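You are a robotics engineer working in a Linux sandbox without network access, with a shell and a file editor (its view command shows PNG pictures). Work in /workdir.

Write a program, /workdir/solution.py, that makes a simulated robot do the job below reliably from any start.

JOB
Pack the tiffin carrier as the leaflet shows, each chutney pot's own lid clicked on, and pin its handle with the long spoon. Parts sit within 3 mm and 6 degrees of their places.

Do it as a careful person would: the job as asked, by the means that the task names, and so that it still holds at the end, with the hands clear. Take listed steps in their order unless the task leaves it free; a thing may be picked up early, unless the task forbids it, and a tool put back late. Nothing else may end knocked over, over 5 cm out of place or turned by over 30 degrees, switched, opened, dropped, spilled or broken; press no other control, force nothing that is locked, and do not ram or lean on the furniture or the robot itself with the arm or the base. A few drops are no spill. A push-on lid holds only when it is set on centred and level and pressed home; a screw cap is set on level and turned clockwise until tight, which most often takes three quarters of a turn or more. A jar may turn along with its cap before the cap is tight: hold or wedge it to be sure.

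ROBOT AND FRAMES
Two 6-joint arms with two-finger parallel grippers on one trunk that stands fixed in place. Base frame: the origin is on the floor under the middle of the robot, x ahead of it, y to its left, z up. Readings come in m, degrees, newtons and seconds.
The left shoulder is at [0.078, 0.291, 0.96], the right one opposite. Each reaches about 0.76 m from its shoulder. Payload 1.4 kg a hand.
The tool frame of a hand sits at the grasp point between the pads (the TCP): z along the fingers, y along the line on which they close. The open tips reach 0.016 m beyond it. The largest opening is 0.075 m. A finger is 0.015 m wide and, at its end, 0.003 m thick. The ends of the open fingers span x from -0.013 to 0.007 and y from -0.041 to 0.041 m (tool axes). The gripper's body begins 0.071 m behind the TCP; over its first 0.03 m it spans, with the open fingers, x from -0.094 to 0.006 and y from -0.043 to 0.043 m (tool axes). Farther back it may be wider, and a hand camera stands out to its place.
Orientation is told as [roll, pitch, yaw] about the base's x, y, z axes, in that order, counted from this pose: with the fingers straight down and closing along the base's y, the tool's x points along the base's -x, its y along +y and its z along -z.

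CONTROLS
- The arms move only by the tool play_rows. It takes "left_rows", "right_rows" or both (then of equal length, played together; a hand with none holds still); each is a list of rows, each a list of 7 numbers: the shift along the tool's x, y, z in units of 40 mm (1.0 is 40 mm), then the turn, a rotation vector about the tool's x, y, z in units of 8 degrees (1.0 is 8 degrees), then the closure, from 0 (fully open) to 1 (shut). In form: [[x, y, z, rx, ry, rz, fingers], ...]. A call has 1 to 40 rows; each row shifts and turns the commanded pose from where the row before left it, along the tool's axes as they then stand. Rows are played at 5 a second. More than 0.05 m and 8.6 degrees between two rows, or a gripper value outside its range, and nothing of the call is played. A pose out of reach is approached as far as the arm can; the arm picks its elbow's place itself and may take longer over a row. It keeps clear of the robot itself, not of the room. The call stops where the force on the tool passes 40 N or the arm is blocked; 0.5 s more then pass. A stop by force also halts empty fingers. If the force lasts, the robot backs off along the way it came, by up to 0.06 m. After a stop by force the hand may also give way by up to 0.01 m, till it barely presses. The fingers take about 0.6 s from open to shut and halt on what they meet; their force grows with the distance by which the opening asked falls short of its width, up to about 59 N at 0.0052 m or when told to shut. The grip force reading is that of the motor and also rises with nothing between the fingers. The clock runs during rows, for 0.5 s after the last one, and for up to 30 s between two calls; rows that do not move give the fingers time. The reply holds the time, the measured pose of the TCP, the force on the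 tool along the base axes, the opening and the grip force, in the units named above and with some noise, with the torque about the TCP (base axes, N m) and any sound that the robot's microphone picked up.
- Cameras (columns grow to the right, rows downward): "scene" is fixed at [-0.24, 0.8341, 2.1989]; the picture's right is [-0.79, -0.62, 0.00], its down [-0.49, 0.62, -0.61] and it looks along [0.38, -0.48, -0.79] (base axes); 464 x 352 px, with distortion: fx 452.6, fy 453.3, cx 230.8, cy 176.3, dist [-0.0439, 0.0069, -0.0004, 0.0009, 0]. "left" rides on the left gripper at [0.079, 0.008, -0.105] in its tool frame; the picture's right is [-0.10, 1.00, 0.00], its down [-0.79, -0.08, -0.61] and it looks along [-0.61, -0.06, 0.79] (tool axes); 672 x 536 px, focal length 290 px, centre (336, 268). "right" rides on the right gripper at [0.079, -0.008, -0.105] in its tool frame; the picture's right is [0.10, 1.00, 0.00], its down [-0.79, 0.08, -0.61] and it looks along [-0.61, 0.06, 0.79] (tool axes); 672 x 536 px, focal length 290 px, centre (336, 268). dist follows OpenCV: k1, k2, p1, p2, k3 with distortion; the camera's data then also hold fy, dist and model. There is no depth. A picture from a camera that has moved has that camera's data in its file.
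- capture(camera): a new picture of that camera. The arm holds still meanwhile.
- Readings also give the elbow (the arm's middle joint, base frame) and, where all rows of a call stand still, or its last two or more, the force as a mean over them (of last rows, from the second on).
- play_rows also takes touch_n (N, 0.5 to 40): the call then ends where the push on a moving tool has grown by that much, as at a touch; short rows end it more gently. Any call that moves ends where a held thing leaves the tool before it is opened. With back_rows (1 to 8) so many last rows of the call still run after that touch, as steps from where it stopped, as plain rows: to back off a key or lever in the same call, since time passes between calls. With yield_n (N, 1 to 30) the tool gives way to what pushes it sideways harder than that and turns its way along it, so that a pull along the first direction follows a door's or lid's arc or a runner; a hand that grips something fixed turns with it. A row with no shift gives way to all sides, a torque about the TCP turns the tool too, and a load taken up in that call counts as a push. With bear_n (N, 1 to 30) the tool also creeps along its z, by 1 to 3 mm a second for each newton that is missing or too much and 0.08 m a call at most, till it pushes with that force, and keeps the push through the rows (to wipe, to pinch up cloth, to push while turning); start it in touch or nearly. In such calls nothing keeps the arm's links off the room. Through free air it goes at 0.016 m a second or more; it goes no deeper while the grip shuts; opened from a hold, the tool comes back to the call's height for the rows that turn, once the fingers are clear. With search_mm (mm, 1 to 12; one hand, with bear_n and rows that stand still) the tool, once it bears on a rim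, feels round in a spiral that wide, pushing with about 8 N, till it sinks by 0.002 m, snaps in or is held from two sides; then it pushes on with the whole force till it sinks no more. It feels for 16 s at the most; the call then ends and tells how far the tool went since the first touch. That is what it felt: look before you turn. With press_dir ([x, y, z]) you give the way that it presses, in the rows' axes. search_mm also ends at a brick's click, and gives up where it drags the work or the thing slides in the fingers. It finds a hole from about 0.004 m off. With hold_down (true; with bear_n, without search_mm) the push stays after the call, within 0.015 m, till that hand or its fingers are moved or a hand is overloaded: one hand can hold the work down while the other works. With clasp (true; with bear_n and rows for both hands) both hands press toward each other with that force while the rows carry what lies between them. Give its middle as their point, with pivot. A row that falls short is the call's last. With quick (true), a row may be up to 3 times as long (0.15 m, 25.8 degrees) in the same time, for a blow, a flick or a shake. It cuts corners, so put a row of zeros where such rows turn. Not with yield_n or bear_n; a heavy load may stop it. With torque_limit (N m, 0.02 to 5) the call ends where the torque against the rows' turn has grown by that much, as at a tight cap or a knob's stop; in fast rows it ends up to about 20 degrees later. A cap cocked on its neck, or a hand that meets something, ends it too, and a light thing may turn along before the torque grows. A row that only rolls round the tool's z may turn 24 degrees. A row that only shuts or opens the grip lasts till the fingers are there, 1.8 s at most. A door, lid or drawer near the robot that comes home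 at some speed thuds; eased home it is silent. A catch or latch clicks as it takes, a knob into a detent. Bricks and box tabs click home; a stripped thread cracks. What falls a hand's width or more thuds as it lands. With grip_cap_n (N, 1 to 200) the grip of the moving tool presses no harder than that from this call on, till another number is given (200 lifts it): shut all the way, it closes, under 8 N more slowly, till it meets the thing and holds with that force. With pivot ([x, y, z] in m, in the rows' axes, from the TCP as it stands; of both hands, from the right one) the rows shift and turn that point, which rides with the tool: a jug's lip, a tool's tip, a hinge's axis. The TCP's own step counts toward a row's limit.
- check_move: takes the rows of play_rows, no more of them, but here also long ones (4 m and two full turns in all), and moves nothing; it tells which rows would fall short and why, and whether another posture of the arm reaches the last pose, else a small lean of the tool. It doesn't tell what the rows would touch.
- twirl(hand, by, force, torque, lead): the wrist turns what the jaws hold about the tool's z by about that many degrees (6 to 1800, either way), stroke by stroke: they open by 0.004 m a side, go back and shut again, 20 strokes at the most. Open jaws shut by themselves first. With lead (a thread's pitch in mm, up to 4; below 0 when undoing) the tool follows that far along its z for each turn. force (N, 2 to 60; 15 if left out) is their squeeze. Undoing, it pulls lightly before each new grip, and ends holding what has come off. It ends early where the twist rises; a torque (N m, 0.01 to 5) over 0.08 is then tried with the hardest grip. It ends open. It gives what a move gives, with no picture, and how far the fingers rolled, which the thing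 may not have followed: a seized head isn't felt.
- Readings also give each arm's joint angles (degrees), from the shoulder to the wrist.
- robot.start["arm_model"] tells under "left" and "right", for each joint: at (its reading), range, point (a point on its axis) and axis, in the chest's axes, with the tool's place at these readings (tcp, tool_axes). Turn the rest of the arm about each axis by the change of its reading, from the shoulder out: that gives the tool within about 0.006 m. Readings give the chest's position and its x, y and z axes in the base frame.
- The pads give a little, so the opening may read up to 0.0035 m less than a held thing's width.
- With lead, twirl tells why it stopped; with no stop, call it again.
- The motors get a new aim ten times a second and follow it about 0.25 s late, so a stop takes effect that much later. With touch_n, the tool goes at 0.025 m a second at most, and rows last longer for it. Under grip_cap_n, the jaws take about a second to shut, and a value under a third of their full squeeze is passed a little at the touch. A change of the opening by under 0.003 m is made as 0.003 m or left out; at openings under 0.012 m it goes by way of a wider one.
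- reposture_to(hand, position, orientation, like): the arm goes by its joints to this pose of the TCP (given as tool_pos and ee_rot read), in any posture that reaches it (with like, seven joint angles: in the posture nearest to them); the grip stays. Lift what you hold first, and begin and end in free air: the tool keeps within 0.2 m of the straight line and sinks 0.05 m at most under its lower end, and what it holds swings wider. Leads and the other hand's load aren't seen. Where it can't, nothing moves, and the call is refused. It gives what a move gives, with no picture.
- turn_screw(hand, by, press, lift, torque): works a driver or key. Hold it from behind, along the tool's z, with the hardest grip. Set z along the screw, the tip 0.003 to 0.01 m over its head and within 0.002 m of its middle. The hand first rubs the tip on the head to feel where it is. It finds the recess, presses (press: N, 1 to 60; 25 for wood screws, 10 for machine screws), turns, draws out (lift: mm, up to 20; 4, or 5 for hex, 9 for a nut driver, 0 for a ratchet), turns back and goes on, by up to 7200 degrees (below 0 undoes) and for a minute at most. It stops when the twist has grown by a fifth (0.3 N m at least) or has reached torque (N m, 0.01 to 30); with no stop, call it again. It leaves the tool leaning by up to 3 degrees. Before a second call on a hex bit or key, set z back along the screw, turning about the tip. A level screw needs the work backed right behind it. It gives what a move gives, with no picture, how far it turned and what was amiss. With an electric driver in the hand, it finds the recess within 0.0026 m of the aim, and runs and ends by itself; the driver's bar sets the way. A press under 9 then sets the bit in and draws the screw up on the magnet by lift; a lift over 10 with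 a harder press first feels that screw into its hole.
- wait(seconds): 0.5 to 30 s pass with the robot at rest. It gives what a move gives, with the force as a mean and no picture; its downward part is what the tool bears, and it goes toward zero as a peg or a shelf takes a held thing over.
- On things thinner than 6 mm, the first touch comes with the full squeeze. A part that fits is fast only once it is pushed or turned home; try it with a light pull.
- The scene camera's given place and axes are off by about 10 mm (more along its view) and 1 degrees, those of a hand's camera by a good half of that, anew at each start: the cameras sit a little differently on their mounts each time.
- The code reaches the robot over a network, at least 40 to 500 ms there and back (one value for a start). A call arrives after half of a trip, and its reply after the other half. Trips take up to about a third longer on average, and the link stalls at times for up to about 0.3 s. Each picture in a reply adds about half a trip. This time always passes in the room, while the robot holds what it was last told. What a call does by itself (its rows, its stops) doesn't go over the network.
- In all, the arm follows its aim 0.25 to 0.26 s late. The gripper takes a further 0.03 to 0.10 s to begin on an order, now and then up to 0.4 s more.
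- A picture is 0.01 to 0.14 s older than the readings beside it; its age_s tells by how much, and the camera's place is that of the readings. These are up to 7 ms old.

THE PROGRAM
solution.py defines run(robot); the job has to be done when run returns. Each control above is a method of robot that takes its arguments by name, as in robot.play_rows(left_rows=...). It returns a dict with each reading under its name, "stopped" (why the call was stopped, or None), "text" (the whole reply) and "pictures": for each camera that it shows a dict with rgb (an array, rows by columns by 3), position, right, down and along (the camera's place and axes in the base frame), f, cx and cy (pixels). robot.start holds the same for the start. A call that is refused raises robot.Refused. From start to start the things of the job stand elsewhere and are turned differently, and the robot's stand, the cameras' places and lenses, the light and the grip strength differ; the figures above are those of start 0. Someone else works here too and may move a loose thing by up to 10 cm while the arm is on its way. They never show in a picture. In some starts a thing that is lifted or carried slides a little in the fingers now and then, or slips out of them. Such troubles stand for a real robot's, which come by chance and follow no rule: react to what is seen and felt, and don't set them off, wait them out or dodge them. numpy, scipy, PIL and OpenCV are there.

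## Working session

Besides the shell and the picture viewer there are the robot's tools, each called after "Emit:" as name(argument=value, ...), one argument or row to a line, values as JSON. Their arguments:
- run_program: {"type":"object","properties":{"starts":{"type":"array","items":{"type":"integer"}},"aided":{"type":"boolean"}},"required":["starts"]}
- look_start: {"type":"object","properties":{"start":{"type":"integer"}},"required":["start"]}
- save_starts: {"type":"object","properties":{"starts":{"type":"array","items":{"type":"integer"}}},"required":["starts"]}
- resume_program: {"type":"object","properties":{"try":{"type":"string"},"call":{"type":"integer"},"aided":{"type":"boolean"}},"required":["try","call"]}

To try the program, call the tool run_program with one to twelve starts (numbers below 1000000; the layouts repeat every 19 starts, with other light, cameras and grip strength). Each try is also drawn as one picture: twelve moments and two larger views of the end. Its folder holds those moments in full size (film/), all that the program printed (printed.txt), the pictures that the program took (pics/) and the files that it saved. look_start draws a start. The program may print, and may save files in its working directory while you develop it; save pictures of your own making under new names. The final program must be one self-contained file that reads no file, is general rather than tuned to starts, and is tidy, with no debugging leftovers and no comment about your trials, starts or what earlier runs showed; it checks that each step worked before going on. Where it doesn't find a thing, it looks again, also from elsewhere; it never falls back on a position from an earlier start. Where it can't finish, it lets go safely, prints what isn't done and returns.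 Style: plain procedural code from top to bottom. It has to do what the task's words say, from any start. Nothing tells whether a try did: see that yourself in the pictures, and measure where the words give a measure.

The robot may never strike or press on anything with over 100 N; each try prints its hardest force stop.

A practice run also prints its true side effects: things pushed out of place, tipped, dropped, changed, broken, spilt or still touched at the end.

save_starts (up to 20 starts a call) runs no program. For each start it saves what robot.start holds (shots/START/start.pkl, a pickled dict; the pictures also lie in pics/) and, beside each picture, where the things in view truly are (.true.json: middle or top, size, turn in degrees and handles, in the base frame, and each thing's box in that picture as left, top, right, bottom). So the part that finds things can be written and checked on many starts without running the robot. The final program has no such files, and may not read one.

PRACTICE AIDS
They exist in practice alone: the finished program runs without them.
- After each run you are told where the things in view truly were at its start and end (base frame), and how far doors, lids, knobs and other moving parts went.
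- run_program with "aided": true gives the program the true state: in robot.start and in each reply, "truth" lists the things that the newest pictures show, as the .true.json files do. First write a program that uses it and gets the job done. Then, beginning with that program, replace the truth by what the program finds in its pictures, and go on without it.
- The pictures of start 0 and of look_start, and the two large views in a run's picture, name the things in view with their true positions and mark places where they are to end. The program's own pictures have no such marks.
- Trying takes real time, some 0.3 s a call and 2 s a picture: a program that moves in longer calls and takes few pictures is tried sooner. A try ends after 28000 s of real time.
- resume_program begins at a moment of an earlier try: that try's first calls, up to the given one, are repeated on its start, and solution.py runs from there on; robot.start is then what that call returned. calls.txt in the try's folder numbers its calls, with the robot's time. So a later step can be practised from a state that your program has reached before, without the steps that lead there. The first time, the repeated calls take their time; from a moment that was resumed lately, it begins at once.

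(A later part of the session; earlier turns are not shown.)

```bash
cd /workdir; cat src/a_geometry.py src/b_shapes.py src/c_filter.py
```

```text
"""Packs the tiffin carrier as its leaflet shows and pins the handle with the long spoon.

Lengths are in mm and angles in degrees; a pose is a 4 x 4 matrix. One Kalman filter holds the errors of
both arms and their cameras together with the poses of all things. It is fed by fitting each thing's
outline to the edges in the hand cameras' pictures.
"""
import cv2
import numpy as np
from numpy.linalg import inv, norm
from scipy.spatial import cKDTree
from scipy.spatial.transform import Rotation

# ---------------------------------------------------------------- poses and the arm

SIDE = {"left": 1, "right": -1}
OTHER = {"left": "right", "right": "left"}
LIMITS = np.array([[-148, 173], [-88, 118], [20, 175], [-88, 88], [2, 178], [-118, 118]], float)
FRICTION = np.array([0.17, 0.42, 0.22, 0.22, 0.22, 0.2])
STIFFNESS = np.array([1400, 1400, 1400, 175, 175, 175])
DOWN = np.diag([-1.0, 1.0, -1.0])
X, Y, Z = np.eye(3)


def pose(p=(0, 0, 0), R=np.eye(3)):
    p = np.asarray(p, float)
    T = np.zeros(np.broadcast_shapes(p.shape[:-1], R.shape[:-2]) + (4, 4))
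    T[..., :3, :3], T[..., :3, 3], T[..., 3, 3] = R, p, 1
    return T


def turn(v):
    return Rotation.from_rotvec(v, degrees=True).as_matrix()


def turn_of(T):
    return Rotation.from_matrix(T[..., :3, :3]).as_rotvec(degrees=True)


def nudge(v):
    """The pose that a shift and a rotation vector, six numbers in all, stand for."""
    return pose(v[..., :3], turn(v[..., 3:]))


def spin(T, vectors):
    return vectors @ np.swapaxes(T[..., :3, :3], -1, -2)


def apply(T, points):
    return spin(T, np.asarray(points, float)) + T[..., None, :3, 3]


def dot(a, b):
    return np.einsum("...i,...i->...", a, b)


def length(vectors):
    return np.sqrt(dot(vectors, vectors))[..., None] + 1e-9


def grid(*axes):
    return np.stack(np.meshgrid(*axes, indexing="ij"), -1).reshape(-1, len(axes))


def yaw_of(T):
    return np.degrees(np.arctan2(T[1, 0], T[0, 0]))


def facing(heading, lean, tilt=0):
    """Tool axes with the fingers down, leaning out along the heading and tilted sideways."""
    angles = np.stack(np.broadcast_arrays(heading, tilt, -np.asarray(lean)), -1)
    return Rotation.from_euler("ZXY", angles, degrees=True).as_matrix() @ DOWN


def twists(T):
    """How shifts along and turns about the axes of T move a body, told at the base frame's origin."""
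    R, M = T[:3, :3], np.zeros((6, 6))
    M[:3, :3], M[3:, 3:], M[:3, 3:] = R, R, np.radians(np.cross(T[:3, 3], R.T).T)
    return M


def joints(hand, T):
    """The six joint angles that put the tool at T; out of reach, the elbow comes out under its limit."""
    s, x, z = SIDE[hand], T[..., :3, 0], T[..., :3, 2]
    wrist = T[..., :3, 3] - 166.3 * z - 44 * x - [60, 300 * s, 960]
    heading = np.arctan2(wrist[..., 1], wrist[..., 0])
    c, n = np.cos(heading), np.sin(heading)
    dip = np.arctan2(-z[..., 2], z[..., 0] * c + z[..., 1] * n)
    swing = np.arcsin(np.clip(z[..., 1] * c - z[..., 0] * n, -1, 1))
    out = np.hypot(wrist[..., 0], wrist[..., 1]) - 20 - 74 * np.cos(dip)
    up = wrist[..., 2] + 74 * np.sin(dip)
    upper, fore = 264, np.hypot(245, 60)
    bend = np.arccos(np.clip((out**2 + up**2 - upper**2 - fore**2) / (2 * upper * fore), -1, 1))
    shoulder = np.arctan2(out, up) - np.arctan2(fore * np.sin(bend), upper + fore * np.cos(bend))
    elbow = bend + np.arctan2(60, 245)
    x0 = -np.stack([np.sin(dip) * c, np.sin(dip) * n, np.cos(dip)], -1)
    roll = np.arctan2(dot(np.cross(x0, x), z), dot(x0, x))
    return np.degrees(np.stack([-s * heading, shoulder, elbow, dip + np.pi / 2 - shoulder - elbow,
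                                np.pi / 2 + s * swing, -s * roll], -1))


def chain(hand, q):
    """The tool's pose at these joint angles, with each joint's axis and a point on it."""
    s = SIDE[hand]
    p, R, axes, points = np.zeros(q.shape[:-1] + (3,)) + [60, 300 * s, 960], turn(0 * q[..., :3]), [], []
    links = [[20, 0, 0], [0, 0, 264], [245, 0, 60], [74, 0, 0], [0, 0, 0], [166.3, 0, -44]]
    for axis, angle, link in zip([-s * Z, Y, Y, Y, s * Z, -s * X], (q - [0, 0, 90, 0, 90, 0]).T, links):
        axes.append(R @ axis)
        points.append(p)
        R = R @ turn(np.multiply.outer(angle, axis))
        p = p + R @ link
    return pose(p, R @ [Z, Y, -X]), np.stack(axes, -2), np.stack(points, -2)


# ---------------------------------------------------------------- the shapes of the things


def wire(corners, across=Z, thickness=0, rounding=(0, 0, 0), step=4):
    """Samples along a plate's edge: place, direction, outward side, half thickness and radii of rounding."""
    corners, rows = np.asarray(corners, float), []
    for a, b in zip(corners, corners[1:]):
        along, n = (b - a) / norm(b - a), max(1, round(norm(b - a) / step))
        rows += [np.r_[a + (b - a) * (k + 0.5) / n, along, np.cross(along, across), across * thickness / 2, rounding]
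                 for k in range(n)]
    return np.array(rows)


def ring(radius, z, thickness=0, rounding=0, squash=1):
    """Samples round a level circle; a radius below zero makes it the edge of a hole."""
    n = 36 if abs(radius) < 40 else 90
    a = np.linspace(0, 2 * np.pi * np.sign(radius), n + 1)
    r = (radius - rounding) / np.cos(np.pi / n)
    return wire(np.c_[r * np.cos(a), r * np.sin(a), z + 0 * a], Z, thickness, rounding * np.array([1, 1, squash]), np.inf)


def both_ends(edges):
    return np.r_[edges, edges * ([-1, -1, 1] * 5)]


def slotted(x, y, low, high, slot_y, slot_low, slot_high, thickness):
    """The edges of two standing plates, at x and opposite, with a slot through each."""
    plate = [[x, y, low], [x, y, high], [x, -y, high], [x, -y, low]]
    slot = [[x, slot_y, slot_low], [x, -slot_y, slot_low], [x, -slot_y, slot_high], [x, slot_y, slot_high]]
    return both_ends(np.r_[wire(plate, X, thickness), wire(slot + slot[:1], X, thickness)])


def flanks(a, b, radius):
    """The two sides of a cylinder whose axis runs from a to b."""
    return wire([a, b, a], 0 * Z, 0, [radius] * 3)


def pan(low, floor):
    return np.r_[ring(68.1, 45.2), ring(-64.6, 45.2), ring(67.2, low), ring(-floor, 3.3)[::2], flanks(10 * Z, 40 * Z, 67.2)]


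def handle_edges():
    a = np.radians(np.linspace(90, 36, 5))
    quarter = np.r_[17 * np.c_[np.cos(a), np.sin(a)], [[59, 10], [59, 17.6], [77.5, 17.6], [77.5, 15.2], [68.4, 15.2]]]
    quarter = np.c_[quarter, np.full(len(quarter), 1.9)]
    return np.r_[both_ends(wire(np.r_[quarter * [1, -1, 1], quarter[::-1]], Z, 3.8)), ring(-11.1, 1.9, 3.8)[::2],
                 slotted(65.6, 13.1, 6, 65.8, 7.9, 22.8, 31.1, 2.8), flanks([-60, 0, 57.4], [60, 0, 57.4], 7.1)]


def spoon_edges():
    a = np.linspace(-2.6, 2.6, 25)
    stem = np.array([[64, 5.9, 12], [-103, 5.9, 12], [-108.7, 2.8, 12]])
    return np.r_[wire(np.r_[stem, stem[::-1] * [1, -1, 1]], Z, 2.85),
                 wire(np.c_[87.3 + 22 * np.cos(a), 15.7 * np.sin(a), np.full(len(a), 13.6)])]


def fingers(hand, opening):
    """The corners of both fingers' outlines as the hand's camera sees them, in the tool frame."""
    tip = [[7, 7.5, -11.2], [6.8, 2.8, 16], [7, 0, 16], [-6.3, 0.1, 16], [-36, 0.1, -31]]
    plain = [[-16, 24.8, -61.2], [7, 25, -61.2], [7, 25, -53.2]]
    racked = [[-16, 25.4, -68.1], [4.3, 25.4, -68.1], [6.7, 23.8, -49.2]]
    return [(np.array(root + tip) + Y * opening / 2) * [1, side * SIDE[hand], 1]
            for root, side in ((plain, -1), (racked, 1))]


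PAN = [(64.5, 67, 6, 45), (0, 66.5, -3, 2)]
SHAPES = {
    "carrier": dict(edges=np.r_[pan(3, 66.5), slotted(71.55, 13, 48, 173, 7.9, 156.7, 164.9, 2.7)], tubes=PAN,
                    boxes=[(x, -13, 20, x + 3, 13, 157) for x in (-73, 70)]),
    "tier": dict(edges=pan(5, 61.8), tubes=PAN),
    "lid": dict(edges=np.r_[ring(67.6, 7, 3.7), ring(9.7, 25, 0, 2)[::2], ring(9.7, 9.2)[::2], flanks(11 * Z, 24 * Z, 9.7)],
                tubes=[(0, 67.5, 5, 9), (0, 9.5, 7, 26)]),
    "handle": dict(edges=handle_edges(), boxes=[(-64, -5, 52.4, 64, 5, 62.4), (-68, -10, 0, -12, 10, 3.8), (12, -10, 0, 68, 10, 3.8)]
                   + [(x, -13, low, x + 3, 13, high) for x in (-67, 64) for low, high in ((3, 22), (32, 66))]),
    "spoon": dict(edges=spoon_edges(), boxes=[(-104, -6, 10.5, 65, 6, 13.5)]),
    "pot": dict(edges=np.r_[ring(22.1, 25.4, 0, 0.4), ring(-18.25, 25.4, 0, 0.4), ring(21.15, 3.3, 0, 3.3), flanks(4 * Z, 24 * Z, 21.15)],
                tubes=[(18.5, 21, 4, 25.5), (0, 19, 0, 15)]),
    "cap": dict(edges=ring(25.25, 4.7, 8.9, 0.3), tubes=[(0, 25.2, 0, 9.4)]),
    "idli": dict(edges=ring(23.05, 9.6, 0, 13, 0.73), tubes=[(0, 20.5, 4.5, 14.7)]),
    "vada": dict(edges=ring(26.15, 9.95, 0, 9.8), tubes=[(0, 23.5, 3.5, 16.5)]),
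}
SIZES = dict(carrier=(68, 6, 173), tier=(68, 0, 46), lid=(68, 0, 27), handle=(17, 64, 66), spoon=(8, 102, 15),  # radius, half length, height
             pot=(22, 0, 26), cap=(25.5, 0, 10), idli=(23, 0, 20), vada=(26, 0, 21))


def cloud(edges, tubes=(), boxes=()):
    """Points all over a shape, for the hands to keep clear of."""
    parts = [edges[edges[:, 6:9].any(1), :3]]
    for inner, outer, low, high in tubes:
        radii, heights = np.arange(outer + 1, inner, -15), np.linspace(high, low, 2 + int(high - low) // 15)
        parts += [ring(r, z)[::1 if z == high else 3, :3] for r in radii for z in heights]
    for box in boxes:
        parts.append(grid(*(np.linspace(a, b, 2 + int(b - a) // 8) for a, b in zip(box[:3], box[3:]))))
    return np.concatenate(parts)


STEEL, RED, GREEN, BROWN = (0.34, 0.34), (0.59, 0.22), (0.25, 0.48), (0.5, 0.33)
IDLIS = [nth + " idli" for nth in ("first", "second", "third", "fourth")]
VADAS = [nth + " vada" for nth in ("first", "second", "third")]
TIERS = ["first tier", "second tier"]
ON_TRAY = {"left": {"green pot": GREEN, "red pot": RED, "green cap": GREEN, "red cap": RED,
                    **dict.fromkeys(TIERS + ["lid"], STEEL)},
           "right": {**dict.fromkeys(VADAS, BROWN), **dict.fromkeys(IDLIS + ["spoon", "handle"], STEEL)}}
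THINGS = {**ON_TRAY["left"], **ON_TRAY["right"], "carrier": STEEL}
TABLE, TRAY = 740, 744


# ---------------------------------------------------------------- what is known, and how well

USUAL_ERRORS = np.array([[0, 0, 0, 0, 0, 0], [-0.09, 0, 0, -0.03, 0, -0.03], [0, -0.25, -0.55, -1, -0.25, 0]])
ERROR_SPREAD = np.array([[0.7, 0.6, 0.8, 2.5, 2, 3], [0.04, 0.03, 0.04, 0.05, 0.07, 0.05], [0, 0.2, 0.25, 0.4, 0.3, 0]])
WOBBLE = np.array([0.7, 0.8, 0.7, 0.2, 0.18, 0.2])
arms, frames, belief = {}, {}, {}
chance = np.random.default_rng(0)


def unknowns(spread):
    """Adds numbers that are zero give or take their spread to the filter and returns their indices."""
    n = len(belief["mean"])
    belief["mean"] = np.pad(belief["mean"], (0, len(spread)))
    belief["cov"] = np.pad(belief["cov"], (0, len(spread)))
    belief["cov"][n:, n:] = np.diag(np.square(spread))
    return slice(n, n + len(spread))


def joint_errors(hand, q, play):
    """How far the joints are from their readings, and the terms which that is made of:
    an offset, the side of its play that a joint rests on, and the lever of the hand's weight."""
    T, axes, points = chain(hand, q)
    lever = np.cross(axes, apply(T, [[-44, 0, -110]]) - points)[..., 2] / 300
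    terms = np.stack(np.broadcast_arrays(1, play, lever), -2)
    return (terms * (USUAL_ERRORS + belief["mean"][arms[hand]["errors"]].reshape(3, 6))).sum(-2), terms


def arm_model(hand):
    """Where the tool is by the joint readings, and how that depends on the filter's numbers."""
    arm, base = arms[hand], belief["mean"][arms[hand]["base"]]
    errors, terms = joint_errors(hand, arm["q"], arm["play"])
    T, axes, points = chain(hand, arm["q"] + errors)
    J = np.zeros((6, len(belief["mean"])))
    J[:, arm["errors"]] = np.tile(np.c_[np.radians(np.cross(points + base, axes)), axes].T, 3) * terms.ravel()
    J[:3, arm["base"]] = np.eye(3)
    return pose(base) @ T, J


def locate(name):
    """The pose of a hand, camera, finger or thing, and how it depends on the filter's numbers."""
    if name is None:
        return np.eye(4), np.zeros((6, len(belief["mean"])))
    frame = frames[name]
    T, J = arm_model(name) if name in SIDE else locate(frame["on"])
    T = T @ frame["at"] @ nudge(belief["mean"][frame["slot"]])
    J[:, frame["slot"]] = twists(T)
    return T, J


def where(name):
    return locate(name)[0]


def rides_on(name, bases):
    """Whether a thing is one of the bases or moves with one."""
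    return name in THINGS and (name in bases or frames[name]["on"] in bases or rides_on(frames[name]["on"], bases))


def loosen(name, spread, about=None):
    """Lets a frame have shifted and turned by this much, along the axes of a pose or else its own."""
    slot = frames[name]["slot"]
    A = (np.eye(6) if about is None else inv(twists(where(name))) @ twists(about)) * spread
    belief["cov"][slot, slot] += A @ A.T


def put(name, T, spread, on=None, about=None):
    """Notes that a thing is at T, give or take the spread, and from now on moves with another frame."""
    frame = frames[name]
    frame.update(on=on, at=inv(where(on)) @ T, known=True, lost=False)
    belief["mean"][frame["slot"]] = belief["cov"][frame["slot"]] = belief["cov"][:, frame["slot"]] = 0
    loosen(name, spread, about)


def note_joints(hand, q):
    """Follows the arm to new joint readings; the unexplained part of its error fades as it goes."""
    arm, slot = arms[hand], frames[hand]["slot"]
    kept = np.exp(-norm(q - arm["q"]) / 30 - 0.01)
    arm.update(q=q, play=np.clip(arm["play"] + (q - arm["q"]) / 0.1, -1, 1))
    belief["mean"][slot] *= kept
    belief["cov"][slot] *= kept
    belief["cov"][:, slot] *= kept
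    loosen(hand, np.sqrt(1 - kept**2) * WOBBLE)


def note_readings(reply):
    for hand, arm in arms.items():
        R = Rotation.from_euler("xyz", reply[hand + "_ee_rot"], degrees=True).as_matrix() @ DOWN
        arm.update(read=pose(1000 * np.array(reply[hand + "_tool_pos"]), R), opening=1000 * reply[hand + "_opening"],
                   force=np.array(reply[hand + "_force"]))
        note_joints(hand, joints(hand, arm["read"]))


def begin(start):
    """Sets the filter up. Whatever the joints' errors, the fingertips begin near where they are read."""
    arms.clear()
    frames.clear()
    belief.update(mean=np.zeros(0), cov=np.zeros((0, 0)))
    for hand, s in SIDE.items():
        arms[hand] = dict(errors=unknowns(ERROR_SPREAD.ravel()), base=unknowns([40] * 3), q=np.zeros(6), play=np.zeros(6),
                          sag=np.zeros(6), closure=0.0, holds=None, bears=0)
        axes = np.array([[-0.0975 * s, 0.99524, 0], [-0.78713, -0.07711 * s, -0.61195], [-0.60904, -0.05967 * s, 0.7909]])
        frames[hand] = dict(at=pose(), slot=unknowns(WOBBLE))
        frames[hand, "camera"] = dict(on=hand, at=pose([79, 8 * s, -105], axes.T), slot=unknowns([4, 4, 8, 0.3, 0.3, 0.3]))
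    for name, colour in THINGS.items():
        kind = name.split()[-1]
        frames[name] = dict(SHAPES[kind], cloud=cloud(**SHAPES[kind]), size=SIZES[kind], kind=kind, colour=colour,
                            slot=unknowns([0] * 6), known=False, lost=True, on=None)
    note_readings(start)
    for hand, arm in arms.items():
        arm["aim"] = arm["read"]
        J = (inv(twists(arm["read"])) @ arm_model(hand)[1])[:3]
        belief["cov"] -= belief["cov"] @ J.T @ inv(J @ belief["cov"] @ J.T + 7**2 * np.eye(3)) @ J @ belief["cov"]
```

```bash
cd /workdir; cat src/d_seeing.py src/e_moving.py
```

```text
# ---------------------------------------------------------------- seeing

SLANTS = 12


def project(picture, points):
    return picture["f"] * points[..., :2] / np.maximum(points[..., 2:], 1) + picture["centre"]


def nearest_edges(rgb):
    """The picture's edge points, and for each slant of edge and each pixel the index of the nearest one."""
    mix = np.array([[0.33, 0.33, 0.33], [0.8, -0.8, 0], [0.35, 0.35, -0.7]], np.float32)
    smooth = cv2.GaussianBlur(cv2.transform(np.sqrt(rgb.astype(np.float32) + 10) * 20, mix), (0, 0), 0.8)
    du, dv = cv2.Sobel(smooth, -1, 1, 0, scale=1 / 8), cv2.Sobel(smooth, -1, 0, 1, scale=1 / 8)
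    a, b = dot(du, du) - dot(dv, dv), 2 * dot(du, dv)
    size, slant = np.sqrt(np.hypot(a, b)), np.arctan2(b, a) / 2
    across = np.dstack([np.cos(slant), np.sin(slant)])
    pixels = np.dstack(np.indices(size.shape, np.float32)[::-1])
    ahead, behind = (cv2.remap(size, pixels + way * across, None, cv2.INTER_CUBIC) for way in (1, -1))
    floor = np.maximum(max(0.8, 2 * np.median(size)), 0.25 * cv2.dilate(size, np.ones((7, 7))))
    peak = (size > ahead) & (size > behind) & (size > floor)
    shift = (ahead - behind)[peak] / (4 * size - 2 * ahead - 2 * behind)[peak]
    points, nearest = pixels[peak] + shift[:, None] * across[peak], []
    for k in range(SLANTS):
        alike = np.abs(np.cos(slant[peak] - np.pi * k / SLANTS)) > 0.95
        blank = np.ones(size.shape, np.uint8)
        blank[peak] = ~alike
        labels = cv2.distanceTransformWithLabels(blank, cv2.DIST_L2, 5, labelType=cv2.DIST_LABEL_PIXEL)[1]
        nearest.append(np.r_[0, np.flatnonzero(alike)].astype(np.int32)[labels])
    return points, np.array(nearest)


def prepare(hand, shot):
    points, nearest = nearest_edges(shot["rgb"])
    smooth = cv2.blur(shot["rgb"].astype(np.float32), (3, 3)) + 1
    return dict(hand=hand, f=shot["f"], centre=np.array([shot["cx"], shot["cy"]]) - 0.5, points=points, nearest=nearest,
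                tint=smooth[..., :2] / smooth.sum(2, keepdims=True), free=np.pad(np.ones(np.subtract(smooth.shape[:2], 8), np.uint8), 4))


def mask_hands(picture):
    """Marks the pixels that the hands cover."""
    for hand, arm in arms.items():
        opening, to_camera = arm["opening"], inv(where((picture["hand"], "camera"))) @ where(hand)
        parts = [grid([-94, -12], [-45, 45], [-64, -125]), grid([-76, -12], [-32, 32], [-125, -200]),
                 grid([-12, 100], [-14, 14], [-104, -130]),
                 grid([-20, 7], SIDE[hand] * (opening / 2 + np.array([25, -34])), [-61, -74])]
        for corners in fingers(hand, opening):
            parts += [corners[3:], np.r_[corners[:4], corners[-2:], corners[-1:] - [44, 0, 37]]]
        for corners in (apply(to_camera, part) for part in parts):
            if corners[:, 2].min() > 15:
                hull = cv2.convexHull(np.int32(project(picture, corners).round()))
                cv2.fillConvexPoly(picture["free"], hull, 0)
                cv2.polylines(picture["free"], [hull], True, 0, 7)


def outline(picture, edges, T):
    """Where the edges of a thing at T, in the camera's frame, show: as the thing's own points and
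    outward sides, and as places and outward directions in the picture."""
    eye = inv(T)[..., None, :3, 3]
    points, along, out, half, rounding = np.split(edges, [3, 6, 9, 12], 1)
    side = np.cross(along, points - eye)
    distance = length(side)
    outward = side * np.sign(dot(side, out) + 1e-9)[..., None] / distance
    lean = np.minimum(length(rounding * outward) / distance, 1)
    side = outward * np.sqrt(1 - lean**2) + lean * np.cross(along, side) / distance
    points = points + np.sign(dot(side, half))[..., None] * half + rounding**2 * side / length(rounding * side)
    across = spin(T, side)[..., :2]
    return points, side, project(picture, apply(T, points)), across


def pixel(picture, places):
    height, width = picture["free"].shape
    return (np.clip(places[..., 1] + 0.5, 0, height - 1).astype(int),
            np.clip(places[..., 0] + 0.5, 0, width - 1).astype(int))


def offsets(picture, places, across):
    """The steps from these places to the nearest edges of like slant; far for places out of sight."""
    slant = np.rint(np.arctan2(across[..., 1], across[..., 0]) * SLANTS / np.pi).astype(int) % SLANTS
    v, u = pixel(picture, places)
    return np.where(picture["free"][v, u, None], picture["points"][picture["nearest"][slant, v, u]] - places, 1000)


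def hidden(points, eye):
    """Which points a known thing hides from the eye."""
    result, skin = np.zeros(len(points), bool), 0.7
    for name in THINGS:
        if not frames[name]["lost"]:
            back = inv(where(name))
            p = apply(back, points)
            ray = spin(back, eye - points) + 1e-9
            for box in frames[name].get("boxes", []):
                a, b = (np.add(box[:3], skin) - p) / ray, (np.subtract(box[3:], skin) - p) / ray
                result |= np.minimum(a, b).max(1).clip(0) < np.maximum(a, b).min(1).clip(None, 1)
            for inner, outer, low, high in frames[name].get("tubes", []):
                ends = np.sort(np.clip(([[low + skin], [high - skin]] - p[:, 2]) / ray[:, 2], 0, 1), 0)
                closest = np.clip(-dot(p[:, :2], ray[:, :2]) / dot(ray[:, :2], ray[:, :2]), *ends)
                radii = norm(p[:, :2] + np.vstack([ends, closest])[..., None] * ray[:, :2], axis=-1)
                result |= (ends[0] < ends[1]) & (radii[2] < outer - skin) & (radii.max(0) > inner + skin)
    return result


def in_sight(picture, name):
    """Those edges of a thing or finger that the picture should show."""
    camera, T, edges = where((picture["hand"], "camera")), where(name), frames[name]["edges"]
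    points, _, places, _ = outline(picture, edges, inv(camera) @ T)
    free = picture["free"][pixel(picture, places)] > 0
    return edges[free][~hidden(apply(T, points[free]), camera[:3, 3])] if free.any() else edges[free]


def tinted(picture, name, places, across):
    """Whether the picture has the thing's colour just inside these places of its outline."""
    return norm(picture["tint"][pixel(picture, places - 2 * across)] - frames[name]["colour"], axis=-1) < 0.1


def fit(picture, name, need=0.47, tint=0):
    """Fits a thing's outline to the picture near where it is thought to be. If that share of the outline
    is found, the filter learns from it. Returns the share, or None for a thing that is out of sight."""
    edges = in_sight(picture, name)
    if len(edges) < max(12, 0.12 * len(frames[name]["edges"])):
        return None
    (camera, by_camera), (T, by_thing) = locate((picture["hand"], "camera")), locate(name)
    J = inv(twists(T)) @ (by_thing - by_camera)
    root = np.linalg.cholesky(J @ belief["cov"] @ J.T + 1e-6 * np.eye(6))
    T = inv(camera) @ T
    zoom = picture["f"] / np.median(norm(apply(T, edges[:, :3]), axis=1))
    doubt, blur = (norm(root[:3]) + np.radians(norm(root[3:])) * np.abs(edges[:, :3]).max()) * zoom, np.hypot(1, 0.7 * zoom)
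    count = int(np.clip(6 * doubt, 24, 120))
    guesses = chance.normal(size=(count, 6)) * np.sqrt(np.linspace(0, 5, count))[:, None]
    for slack in blur + np.array([doubt / 3, doubt / 5, doubt / 10, 0.7, 0.3, 0, 0]):
        tried = T @ nudge(guesses @ root.T)
        points, side, places, across = outline(picture, edges, tried)
        steps = offsets(picture, places, across)
        miss = dot(steps, across / length(across))
        found = 1 / (1 + (0.8 * miss**2 + 0.2 * dot(steps, steps)) / (1.5 * slack)**2)**2
        slope = np.concatenate([side, np.radians(np.cross(points, side))], -1) @ root
        slope *= picture["f"] / apply(tried, points)[..., 2:].clip(20) / length(across)
        weighted = np.swapaxes(slope * found[..., None], 1, 2) * 8 / blur**2 / np.sqrt(len(edges) + 10)
        firmness = weighted @ slope + np.eye(6)
        guesses = guesses + np.linalg.solve(firmness, weighted @ miss[..., None] - guesses[..., None])[..., 0]
    shares = found.sum(1) / (len(edges) + 4) - 0.005 * dot(guesses, guesses)
    best = np.argmax(shares)
    share = shares[best] * (norm(guesses[best]) < 7)
    if tint and tinted(picture, name, places[best], across[best]).mean() < tint:
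        share = 0
    if share >= need:
        gain = belief["cov"] @ J.T @ inv(root).T
        belief["mean"] += gain @ guesses[best]
        belief["cov"] -= gain @ (np.eye(6) - inv(firmness[best])) @ gain.T
    DEBUG.append((name, round(float(share), 2), round(float(norm(guesses[best])), 1), round(doubt)))  #D
    return share


def find(picture, name, spots, spread=(6, 6, 0.2, 0.2, 0.2, 4), on=None):
    """Searches the picture for a thing near any of the spots, each a shift and a rotation vector."""
    frame, (radius, half, height) = frames[name], frames[name]["size"]
    before = dict(frame), {key: value.copy() for key, value in belief.items()}
    for other in THINGS:
        if not frames[other]["lost"] and not rides_on(other, [name]) and (on is None or frames[other]["size"][0] < 60):
            apart = spots[:, :3] - where(other)[:3, 3]
            spots = spots[(norm(apart[:, :2], axis=1) > radius + frames[other]["size"][0] - 8) | (np.abs(apart[:, 2]) > 8)]
    to_camera = inv(where((picture["hand"], "camera")))
    edges, scores = frame["edges"][::1 + len(frame["edges"]) // 50], np.zeros(len(spots))
    for first in range(0, len(spots), 2000):
        tried = to_camera @ nudge(spots[first:first + 2000])
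        _, _, places, across = outline(picture, edges, tried)
        steps = offsets(picture, places, across) * tried[:, 2:3, 3:].clip(100) / picture["f"]
        scores[first:first + 2000] = (tinted(picture, name, places - 2 * across, across) / (1 + dot(steps, steps) / 20)).mean(1)
    need, best = 0.55 if len(frame["edges"]) > 300 else 0.6 if on else 0.7, None
    for _ in range(min(8, len(spots))):
        spot = spots[np.argmax(scores)]
        scores[norm(spots - spot, axis=1) < 15 + half / 3] = 0
        put(name, nudge(spot), spread, on)
        share = fit(picture, name, need=2, tint=0.4) or 0
        if share > need:
            need, best = share, spot
    if best is not None:
        put(name, nudge(best), spread, on)
        if fit(picture, name, need - 0.05) >= need - 0.05:
            return True
    frame.update(before[0])
    belief.update(before[1])
    return False


DEBUG = []  #D
# ---------------------------------------------------------------- moving

OPEN = 75


def angles_for(hand, T):
    """The true joint angles that put the tool at T."""
    mean = belief["mean"]
    return joints(hand, pose(-mean[arms[hand]["base"]]) @ T @ inv(nudge(mean[frames[hand]["slot"]])))


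def pose_at(hand, q):
    mean = belief["mean"]
    return pose(mean[arms[hand]["base"]]) @ chain(hand, q)[0] @ nudge(mean[frames[hand]["slot"]])


def reach(hand, T):
    """How many degrees the joints stay inside their limits with the tool at T. The last degrees of a
    stretching elbow add little reach and count for less."""
    true = angles_for(hand, T)
    q = true - belief["mean"][arms[hand]["errors"]][:6]
    spare = np.minimum(q, true) - LIMITS[:, 0]
    spare[..., 2] *= np.abs(spare[..., 2]) / 100
    return np.minimum(spare, LIMITS[:, 1] - q).min(-1)


def obstacles(hand, but=()):
    """Points on the other hand and on all things that this hand does not hold."""
    other = OTHER[hand]
    half = arms[other]["opening"] / 2
    body = np.r_[grid([-94, -44, 7], [-half - 25, 0, half + 25], [-55, -100]), grid([0], [-half, half], [16, -20]),
                 grid([50, 100], [0], [-117]), grid([-75, -13], [-31, 31], [-140, -180])]
    return np.concatenate([apply(where(other), body)] + [apply(where(name), frames[name]["cloud"]) for name in THINGS
                                                         if frames[name]["known"] and not rides_on(name, [hand, *but])])


def hand_gap(hand, T, opening, points):
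    """The least distance from the fingers, gripper, camera and wrist, at each of the poses T, to the points."""
    gaps = []
    for part in np.array_split(T, 1 + len(T) // 50):
        near = cKDTree(apply(part, [[-10, 0, -80]])[:, 0]).query(points)[0] < 175
        x, y, z = np.moveaxis(apply(inv(part), points[near]), -1, 0).astype(np.float32)
        roll = np.radians(SIDE[hand] * joints(hand, part)[:, 5:]).astype(np.float32)
        ahead = -(x + 44) * np.cos(roll) - y * np.sin(roll)
        out, axis = np.abs(y) - opening / 2, np.hypot(x + 44, y)
        back = np.minimum(out - 2.8 - 0.17 * (16 - z), 0.92 * (out - 7.5 + 0.43 * (z + 11.2)))
        rear = np.minimum(0.75 * (-x - 6.3 - 0.87 * (16 - z)), 0.95 * (z + 39 - 0.32 * (x + 56)))
        solids = [(-out, out - 25.5, back, rear, np.abs(x + 43.5) - 50.5, z - 16, -70 - z),
                  (np.abs(x + 43.5) - 50.5, out - 25.5, np.abs(z + 64) - 5),
                  (np.abs(x + 44) - 50, np.abs(y) - 43, np.abs(z + 86) - 15),
                  (axis - 32, z + 85),
                  (np.abs(x - 30) - 72, np.abs(y - 6 * SIDE[hand]) - 13, np.abs(z + 117) - 14),
                  (np.abs(ahead - 50) - 50, np.sqrt(np.abs(axis**2 - ahead**2) + (z + 166)**2) - 32)]
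        gaps.append(np.min([np.max(faces, 0) for faces in solids], (0, 2), initial=50))
    return np.concatenate(gaps)


def clearance(hand, T, points):
    """The least distance from the hand and what it holds, at each of the poses T, to the points, the trays and the robot."""
    arm = arms[hand]
    corners = np.r_[grid([-6, 7], [-40, 40], [16]), grid([-94], [-60, 60], [-50]), [[100, 0, -105]]]
    gaps = hand_gap(hand, T, arm["opening"], points)
    if arm["holds"]:
        load, (radius, half, height) = inv(where(hand)) @ where(arm["holds"]), frames[arm["holds"]]["size"]
        x, y, z = np.moveaxis(apply(inv(T @ load), points), -1, 0)
        gaps = np.minimum(gaps, np.max([np.hypot((np.abs(x) - half).clip(0), y) - radius, -z, z - height - 40], 0).min(1, initial=50))
        corners = np.r_[corners, apply(load, grid([-radius - half, radius + half], [-radius, radius], [0]))]
    return np.minimum(gaps, (apply(T, corners)[..., ::2] - [150, TRAY + 10]).min((1, 2)))


def play(robot, hand, aims, **options):
    """Sends the commanded pose through the aims, rounded as the robot rounds its rows."""
    arm, rows = arms[hand], []
    for aim in aims:
        step = inv(arm["aim"]) @ aim
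        step = np.r_[step[:3, 3].round(1), turn_of(step).round(2)]
        arm["aim"] = arm["aim"] @ nudge(step)
        rows.append([*(step / [40, 40, 40, 8, 8, 8]).tolist(), arm["closure"]])
    for first in range(0, len(rows), 40):
        reply = robot.play_rows(**{hand + "_rows": rows[first:first + 40]}, **options)
        if reply["stopped"]:
            break
    return reply


def drive(robot, hand, path, free=True, push=0):
    """Takes the joints through a path of true angles. Each is commanded ahead by its friction, by what the
    hand bears or pushes down with, and by the rest of its sag, which is learnt from moves that end in free air."""
    arm = arms[hand]
    ways, sides = [np.zeros(6)], [arm["play"]]
    for step in np.diff(path, axis=0, prepend=[angles_for(hand, where(hand))]):
        ways.append(np.clip(ways[-1] + step / 0.2, -1, 1))
        sides.append(np.clip(sides[-1] + step / 0.1, -1, 1))
    readings = path - joint_errors(hand, path, np.array(sides[1:]))[0]
    T, axes, points = chain(hand, path)
    levers = np.cross(axes, (T @ inv(where(hand)) @ where(arm["holds"] or hand))[:, None, :3, 3] - points)[..., 2]
    ahead = arm["sag"] + np.array(ways[1:]) * FRICTION + levers * np.c_[arm["bears"] - push] / STIFFNESS
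    reply = play(robot, hand, chain(hand, readings + ahead)[0])
    if len(path) > 2 and not reply["stopped"]:
        note_joints(hand, readings[-1] - np.clip(readings[-1] - readings[max(0, len(path) - 6)], -2, 2))
    note_readings(reply)
    LOG("drive", hand, len(path), "miss", readings[-1] - arm["q"], "way", ways[-1].round(1), "sag", arm["sag"], "ld", (levers[-1] * arm["bears"] / STIFFNESS)[1:5], "err", (where(hand) - pose_at(hand, path[-1]))[:3, 3].round(1), "F", arm["force"], "op %.1f" % arm["opening"], reply["stopped"] or "", file="moves.txt")  #D
    if reply["stopped"]:
        arm["aim"] = arm["read"]
        raise RuntimeError(reply["stopped"])
    if free:
        miss = readings[-1] - arm["q"]
        arm["sag"] = np.clip(arm["sag"] + 0.6 * miss - 0.35 * miss.clip(-0.4, 0.4), -1, 1)
    return reply


def line(A, B, shares):
    shares = np.asarray(shares)[:, None]
    return pose(A[:3, 3] + shares * (B - A)[:3, 3], A[:3, :3] @ turn(shares * turn_of(inv(A) @ B)))


def distance(A, B):
    """How far two poses are apart, a degree counting as a millimetre."""
    return np.hypot(norm((A - B)[..., :3, 3], axis=-1), norm(turn_of(inv(A) @ B), axis=-1))


def eased(n):
    return (1 - np.cos(np.pi * np.arange(1, n + 1) / n)) / 2


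def follow(robot, hand, way, free=True, push=0):
    """Takes the tool through these poses, one to a row."""
    if reach(hand, way).min() < -0.2:
        raise RuntimeError(f"the {hand} arm cannot reach")
    return drive(robot, hand, angles_for(hand, way), free, push)


def slide(robot, hand, T, pace=4, free=True):
    """Moves the tool straight to T, by about so many mm a row."""
    now = where(hand)
    return follow(robot, hand, line(now, T, eased(int(distance(now, T) / pace) + 1)), free)


def settle(robot, hand, T, slack=(0.8, 0.8, 1.4), marks=((0, 0, 10),)):
    """Corrects the tool in free air till these points of it are within the slack of their places at T."""
    for attempt in range(12):
        miss = norm((apply(where(hand), marks) - apply(T, marks)) / slack, axis=1).max()
        if miss < 0.9 + 0.08 * attempt and norm(turn_of(inv(T) @ where(hand))) < 1:
            break
        if miss > 4 and attempt > 2:
            arms[hand]["sag"] = np.zeros(6)
            raise RuntimeError(f"something is in the {hand} hand's way")
        slide(robot, hand, T, 3)
    LOG("settle", hand, attempt, (apply(where(hand), marks) - apply(T, marks)).ravel(), turn_of(where(hand) @ inv(T)))  #D


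def travel(robot, hand, T):
    """Takes the tool to T, with its load level, along a curve that is bent till it keeps clear of everything."""
    ends, points, held = np.array([where(hand), T]), obstacles(hand), arms[hand]["holds"]
    t = np.linspace(0, 1, 41)[:, None]
    plain = pose_at(hand, np.c_[1 - t, t] @ angles_for(hand, ends))
    if held:
        ups = spin(plain, (np.c_[1 - t, t] @ ends[:, 2, :3])[:, None])[:, 0]
        plain[:, :3, :3] = turn(np.degrees(np.cross(ups, Z))) @ plain[:, :3, :3]
    bulges = 12 * t * (1 - t) * np.c_[(1 - t)**2, t * (1 - t), t**2]
    room, spare = clearance(hand, ends, points) - 3, min(2, *reach(hand, ends))
    best = dict(cost=np.inf, bends=np.zeros((3, 3)))
    for attempt in range(300):
        bends = best["bends"] + (chance.normal(size=(3, 3)) + Z / 2) * chance.random((3, 1))**2 * min(10 * attempt, 70)
        poses = pose(bulges @ bends) @ plain
        steps = inv(poses[:-1]) @ poses[1:]
        gone = np.r_[0, np.cumsum(np.hypot(norm(steps[:, :3, 3], axis=1), 5 * norm(turn_of(steps), axis=1)))]
        wanted = np.minimum(18, np.minimum(room[0] + gone / 12, room[1] + (gone[-1] - gone) / 12))
        lack = np.maximum(wanted - clearance(hand, poses, points), 5 * (spare - reach(hand, poses))).clip(0)
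        if lack @ lack + gone[-1] / 20 < best["cost"]:
            best = dict(cost=lack @ lack + gone[-1] / 20, bends=bends, poses=poses, gone=gone, lack=lack.max())
        if best["lack"] <= attempt / 30:
            break
    else:
        LOG("travel", hand, T[:3, 3], "FAILED lack %.1f" % best["lack"], "ends", room + 3)  #D
        raise RuntimeError(f"the {hand} hand has no free way")
    LOG("travel", hand, T[:3, 3], "attempts", attempt, "lack %.1f" % best["lack"], "ends", room + 3, "len %.0f" % best["gone"][-1])  #D
    marks = eased(int(best["gone"][-1] / (16 if held else 22)) + 2) * best["gone"][-1]
    drive(robot, hand, np.array([np.interp(marks, best["gone"], q) for q in angles_for(hand, best["poses"]).T]).T)


def rest(robot, hand):
    T = pose([330, 350 * SIDE[hand], 950], facing(0, 5))
    if distance(where(hand), T) > 20:
        travel(robot, hand, T)


def grip(robot, hand, opening, force=200):
    arms[hand]["closure"] = float(np.clip(1 - opening / OPEN, 0, 1))
    note_readings(play(robot, hand, [arms[hand]["aim"]] * 3, grip_cap_n=force))
    LOG("grip", hand, "%.1f" % opening, force, "-> %.1f" % arms[hand]["opening"], DEV['rec'][-1][2][hand + '_finger_force'])  #D


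def viewpoint(hand, target, heading, lean, away, slant=0.3, tilt=0):
    """The reachable, free pose that comes nearest to looking at the target in this way, mirrored for the right hand."""
    changes = grid(range(-60, 61, 15), range(-24, 41, 8), range(-30, 121, 30), [-0.15, 0, 0.15], [-15, 0, 15])
    options = changes[np.argsort(norm(changes / [15, 8, 30, 0.12, 10], axis=1))] + [heading, lean, away, slant, tilt]
    R = facing(SIDE[hand] * options[:, 0], options[:, 1], SIDE[hand] * options[:, 4])
    sight = np.c_[-options[:, 3], 0 * options[:, 3], np.sqrt(1 - options[:, 3]**2)] * options[:, 2:3] + [79, 0, -105]
    poses, points = pose(target - (R @ sight[..., None])[..., 0], R), obstacles(hand)
    poses = poses[reach(hand, poses) > 5]
    for first in range(0, len(poses), 50):
        free = clearance(hand, poses[first:first + 50], points) > 35
        if free.any():
            return poses[first + np.argmax(free)]
    raise RuntimeError(f"the {hand} camera has no place to look from")
```

```bash
cd /workdir; cat src/f_survey.py src/g_planning.py
```

```text
# ---------------------------------------------------------------- looking around


def unsettle(name, share):
    """Lets a thing have been pushed, or have slid down and swung in the fingers, by this share of a few mm."""
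    hand = frames[name]["on"]
    if hand in SIDE:
        pads = where(hand) @ pose(10 * Z)
        loosen(name, share * np.array([1.2, 0.3, 1.2, 1, 5, 1.5]), pads)
        loosen(name, share * np.array([0, 0, 4, 0, 0, 0]), pose(pads[:3, 3]))
    else:
        loosen(name, share * np.array([3, 3, 0.3, 0.3, 0.3, 2]))


def track(picture, name):
    """Fits a thing that may have moved a little; it counts as moved where that fits clearly better."""
    unmoved = fit(picture, name, need=2)
    if unmoved is None:
        return None
    unsettle(name, 0.05)
    need, cov = max(unmoved + 0.05 + 3.5 / len(frames[name]["edges"]), 0.52), belief["cov"]
    del DEBUG[-1:]  #D
    for amount in [] if need > 0.88 else [1] if unmoved > 0.45 else [1, 3]:
        belief["cov"] = cov.copy()
        unsettle(name, amount)
        if (share := fit(picture, name, need)) >= need:
            LOG("  MOVED", name, "%.2f" % unmoved, amount)  #D
            return share
        del DEBUG[-1:]  #D
    belief["cov"] = cov
    return fit(picture, name)


def study(hand, shot, watched=()):
    """Fits the fingers and all known things to a picture, plain shapes first; notes in it what share of each was found."""
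    picture, opening = prepare(hand, shot), arms[hand]["opening"]
    if opening > 40 and not arms[hand]["holds"]:
        frames[hand]["edges"] = np.concatenate([wire(corners, 0 * Z, step=2.5) for corners in fingers(hand, opening)])
        fit(picture, hand, 0.6)
    mask_hands(picture)
    eye = where((hand, "camera"))[:3, 3]
    ranges = {name: norm(where(name)[:3, 3] - eye) for name in THINGS if frames[name]["known"]}
    order = sorted(ranges, key=lambda name: (frames[name]["on"] is not None, name in watched, len(frames[name]["edges"]) > 300, ranges[name]))
    picture["shares"] = {name: (track if name in watched else fit)(picture, name) for name in order if ranges[name] < 450}
    return picture


def find_again(picture, name, span):
    """Searches round a lost thing's last place: on the trays and the table, then in the carrier's top pan."""
    last, steps = where(name), np.arange(-span, span + 1, 5.0)
    yaws = yaw_of(last) + (np.arange(-30, 31, 6) if name in ("carrier", "handle", "spoon") else np.zeros(1))
    if find(picture, name, grid(last[0, 3] + steps, last[1, 3] + steps, [TABLE + 2], [0], [0], yaws), (5, 5, 2.5, 1, 1, 4)):
        return True
    floor = max((where(pan)[:3, 3] for pan in ["carrier", *TIERS] if rides_on(pan, ["carrier"])), key=lambda p: p[2]) + 4 * Z
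    steps = np.arange(-40, 41, 4)
    return frames[name]["size"][0] < 30 and len(yaws) == 1 and find(
        picture, name, grid(floor[0] + steps, floor[1] + steps, floor[2:], [0], [0], yaws), (4, 4, 1, 1, 1, 4), "carrier")


def look(robot, hand, name=None, span=110):
    """Takes a picture in which the named thing, the carrier and whatever is packed or held may have moved a little.
    Things that are gone from their places are searched for; returns whether none was."""
    watched = [other for other in THINGS if other in (name, "carrier") or frames[other]["on"] in SIDE
               or frames[other]["on"] and not style_of(other)["view"]]
    picture, calm = study(hand, robot.capture(camera=hand)["pictures"][hand], watched), True
    for other, share in picture["shares"].items():
        frame = frames[other]
        if share is not None and share > 0.47:
            frame["lost"] = False
        elif share is not None and share < 0.25 and not rides_on(other, SIDE) and (calm and other in watched or frame["on"] is None):
            frame["lost"] |= len(in_sight(picture, other)) > min(0.5 * len(frame["edges"]), 100)
        if frame["lost"]:
            calm &= not find_again(picture, other, span) and other not in (name, "carrier")
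            LOG("  LOST", other, "still" if frame["lost"] else "found", where(other)[:3, 3], max([d[1] for d in DEBUG] + [0])); DEBUG.clear()  #D
    return calm


def seek(robot, hand, name):
    """Looks for a lost thing from high up and from many sides, first near its last place and then all round."""
    last = np.r_[where(name)[:2, 3], TRAY + 30]
    views = [(hand, last, heading, 110) for heading in (0, -45, 30)]
    views += [(side, np.array([x, y * SIDE[side], TRAY + 30]), 0, 350) for side in (hand, OTHER[hand]) for x in (400, 600) for y in (60, 350)]
    for side, target, heading, span in views:
        found = not frames[name]["lost"]
        rest(robot, OTHER[side])
        grip(robot, side, OPEN)
        travel(robot, side, viewpoint(side, where(name)[:3, 3] if found else target, heading, 10, 320))
        look(robot, side, name, span)
        if found and not frames[name]["lost"]:
            return
    raise RuntimeError(f"the {name} cannot be found")


def search_tray(picture):
    """Looks for the carrier and for those things of this hand's tray that are not known yet."""
    hand = picture["hand"]
    for name in ON_TRAY[hand]:
        if not frames[name]["known"]:
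            yaws = range(-100, -79, 5) if name in ("spoon", "handle") else [0]
            spots = grid(range(-180, 201, 5), range(-280, 281, 5), [TRAY], [0], [0], yaws)
            find(picture, name, spots + np.pad(middle_of(hand)[:2], (0, 4)))
    if not frames["carrier"]["known"]:
        find(picture, "carrier", grid(range(430, 650, 5), range(-180, 180, 5), [TABLE], [0.0], [0], range(-132, -50, 6)))


def middle_of(hand):
    places = [where(name)[:3, 3] for name in ON_TRAY[hand] if frames[name]["known"]]
    return np.mean(places, 0) if places else np.array([500, 280 * SIDE[hand], TRAY])


def survey(robot):
    """Finds all things and calibrates both arms by looking at them from many sides."""
    views, prior = [], belief["cov"].copy()
    doubts = dict.fromkeys(THINGS, 0)
    for hand, s in (("right", -1), ("left", 1)):
        travel(robot, hand, pose([400, 280 * s, 965], facing(0, 0)))
        for target, heading, lean, away in [(None, 0, 0, 0), (hand, 0, 5, 330), (hand, 15, 10, 300), (hand, 45, 5, 270), (hand, 0, 35, 260),
                                            (hand, -40, 20, 270), (hand, -70, 10, 260), ("carrier", -35, 25, 290), ("carrier", -65, 35, 280)]:
            if target == hand:
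                travel(robot, hand, viewpoint(hand, middle_of(hand), heading, lean, away, 0.4))
            elif target and frames[target]["known"]:
                travel(robot, hand, viewpoint(hand, where(target)[:3, 3] + 60 * Z, heading, lean, away))
            shot = robot.capture(camera=hand)["pictures"][hand]
            views.append((hand, arms[hand]["q"], arms[hand]["play"], shot))
            picture = study(hand, shot)
            for name, share in picture["shares"].items():
                if share is not None:
                    doubts[name] += 1 if share < 0.47 else -0.5
                    if doubts[name] >= 1:
                        frames[name].update(known=False, lost=True)
                        doubts[name] = 0
            search_tray(picture)
        rest(robot, hand)
    belief["cov"] = prior
    for name in THINGS:
        if frames[name]["known"]:
            T = where(name)
            put(name, nudge(np.r_[T[:2, 3], TABLE if name == "carrier" else TRAY, 0, 0, yaw_of(T)]), [6, 6, 0.2, 0.2, 0.2, 4])
    for hand, q, side, shot in views + [(hand, arm["q"], arm["play"], None) for hand, arm in arms.items()]:
        note_joints(hand, q)
        arms[hand]["play"] = side
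        if shot:
            study(hand, shot)
    for name in THINGS:
        if not frames[name]["known"]:
            middle = np.mean([middle_of(hand) for hand in SIDE if name not in ON_TRAY[OTHER[hand]]], 0)
            put(name, nudge(np.r_[middle, 0, 0, -90]), [1] * 6)
            frames[name]["lost"] = True


# ---------------------------------------------------------------- choosing grips and ways

PITCH, FLOOR = 41.2, 3.7
PLACES = {  # the leaflet's steps in their order: what a thing goes on, and where
    IDLIS[0]: ("carrier", (26.2, -26.2, FLOOR)),
    IDLIS[1]: ("carrier", (-26.2, -26.2, FLOOR)),
    IDLIS[2]: ("carrier", (26.2, 26.2, FLOOR)),
    IDLIS[3]: ("carrier", (-26.2, 26.2, FLOOR)),
    TIERS[0]: ("carrier", (0, 0, PITCH)),
    "red pot": ("carrier", (0, 30, PITCH + FLOOR)),
    "green pot": ("carrier", (0, -30, PITCH + FLOOR)),
    "red cap": ("red pot", (0, 0, 19.5)),
    "green cap": ("green pot", (0, 0, 19.5)),
    TIERS[1]: ("carrier", (0, 0, 2 * PITCH)),
    VADAS[0]: ("carrier", (28.6, -16.5, 2 * PITCH + FLOOR)),
    VADAS[1]: ("carrier", (-28.6, -16.5, 2 * PITCH + FLOOR)),
    VADAS[2]: ("carrier", (0, 33, 2 * PITCH + FLOOR)),
    "lid": ("carrier", (0, 0, 3 * PITCH)),
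    "handle": ("carrier", (0, 0, 132.7)),
    "spoon": ("carrier", (18.3, 0, 148.2)),
}
# The pads touch at "point" and their tips reach past it by "depth". "turns" leave a thing alike. It comes from
# "entry" or else from above, goes to its place against "axis", and is lined up at each of the distances "stops"
# but the last, where it is let go. "view" tells from where the other hand watches that.
USUAL = dict(headings=[0], tilts=[0], turns=range(0, 360, 4), force=200, entry=None, axis=Z, stops=[6, 0.5], view=None)
ASIDE, IN_FRONT = (-10, 10, 270, 0.3, -50), (-35, 45, 250, 0.3, 0)
GRIPS = {
    "carrier": dict(USUAL, point=(-71.6, 0, 140), depth=16, width=3, weight=2.3, headings=[90], turns=[0]),
    "tier": dict(USUAL, point=(0, -66, 34), depth=12, width=3, weight=1.3, headings=[0, 180],
                 entry=(0, -55, 18), stops=[7, 0.5], view=ASIDE),
    "lid": dict(USUAL, point=(0, 0, 20), depth=7, width=19.4, weight=1, entry=(0, -55, 18), stops=[8, 0.5], view=ASIDE),
    "handle": dict(USUAL, point=(0, 0, 57.4), depth=10, width=14, weight=1, tilts=range(-40, 41, 5), turns=[0, 180],
                   stops=[44, 34, 22, 12, 1], view=ASIDE),
    "spoon": dict(USUAL, point=(87.3, 0, 12), depth=7, width=31, weight=0.4, headings=[180], turns=[0],
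                  entry=(190, 0, 0), axis=X, stops=[167.5, 159, 151, 30.5, 22.5, 15, 0], view=IN_FRONT),
    "pot": dict(USUAL, point=(0, 0, 21), depth=7, width=44, weight=0.4, force=12, stops=[2.5]),
    "closed pot": dict(USUAL, point=(0, 0, 26), depth=5, width=50.6, weight=0.4, force=8, stops=[2.5]),
    "cap": dict(USUAL, point=(0, 0, 6), depth=3, width=50.6, weight=0, force=8, stops=[9, 3]),
    "idli": dict(USUAL, point=(0, 0, 9.6), depth=5, width=46, weight=0.2, force=3.5, stops=[7]),
    "vada": dict(USUAL, point=(0, 0, 10), depth=5, width=52, weight=0.2, force=3.5, stops=[5]),
}


def style_of(name):
    return GRIPS[frames[name]["kind"]]


def trouble(hand, poses, name, rise):
    """How tight the hand is at each of the poses round a thing, and whether it can rise from there."""
    spare = np.minimum(reach(hand, poses), reach(hand, pose(rise * Z) @ poses))
    gaps = np.full(spare.shape, -50.0)
    if spare.max() > 1:
        gaps[spare > 1] = hand_gap(hand, poses[spare > 1], style_of(name)["width"] + 4, obstacles(hand, [name]))
    DEV['gaps'] = gaps, spare  #D
    return np.exp(-gaps / 3) + np.exp(-spare.clip(0) / 3) + (angles_for(hand, poses)[..., 5] / 1000)**2


def turns_of(name):
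    return pose(R=turn(np.outer(style_of(name)["turns"], Z)))


def releases(hand, name, goal, holds):
    """The poses in its goal's frame at which a thing may be let go, and the trouble of each with each hold.
    Food may be let go tilted a little to the side, which makes room for the fingers."""
    tilts = np.outer([0, -5, 5, -10, 10] if name in IDLIS + VADAS else [0], np.cross(holds[0, :3, 1], Z))
    options = (turns_of(name)[:, None] @ pose(R=turn(tilts))).reshape(-1, 4, 4)
    poses = goal @ pose(style_of(name)["stops"][-1] * Z) @ options @ holds[:, None]
    return options, trouble(hand, poses, name, 30 if name in ("handle", "spoon") else 80) + 8 * (1 - options[:, 2, 2])


def choose_grip(hand, name, goal):
    """The tool's pose in the thing's frame that is best for taking it and for letting it go at its goal."""
    style, turns = style_of(name), turns_of(name)
    angles = grid(style["headings"], range(-10, 41, 5), style["tilts"])
    holds = pose(style["point"], facing(*angles.T)) @ pose((style["depth"] - 16) * Z + np.outer(angles[:, 1] / 20, X))
    taking = trouble(hand, where(name) @ turns @ holds[:, None], name, 50)
    g1 = DEV['gaps']  #D
    leaving = releases(hand, name, goal, holds)[1]
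    best = np.argmin(taking.min(1) + leaving.min(1) + norm((angles[:, 1:] - [10, 0]) / 100, axis=1)**2)
    if max(taking[best].min(), leaving[best].min()) > 3:
        raise RuntimeError(f"the {hand} hand has no grip on the {name}")
    i, j = taking[best].argmin(), leaving[best].argmin(); DEV['plan'] = (*angles[best], g1[0][best, i], g1[1][best, i], DEV['gaps'][0][best, j], DEV['gaps'][1][best, j]); LOG('grip plan', name, hand, 'style/gap,spare x2', np.round(DEV['plan'], 1))  #D
    return turns[taking[best].argmin()] @ holds[best]


def way_out(hand, T):
    """Steps up from T, each to the side where there is more room, till the hand is in the open."""
    steps, way, points = grid([0, -1.5, 1.5], [0, -1.5, 1.5], [5], [0], [0], [0, -1.2, 1.2]), [T], obstacles(hand)
    points = points[norm(points - T[:3, 3], axis=1) < 300]
    while len(way) < 40:
        options = pose(way[-1][:3, 3] + steps[:, :3], turn(steps[:, 3:]) @ way[-1][:3, :3])
        gaps = clearance(hand, options, points)
        best = np.argmax(np.minimum(gaps, len(way) - 1) + np.minimum(reach(hand, options), 3) - 0.5 * norm(steps, axis=1))
        way.append(options[best])
        if len(way) > 7 and gaps[best] > 14:
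            break
    LOG("way", len(way), (way[-1] - T)[:3, 3], turn_of(way[-1] @ inv(T))[2].round(), clearance(hand, np.array(way), points).round().astype(int))  #D
    return np.array(way)
```

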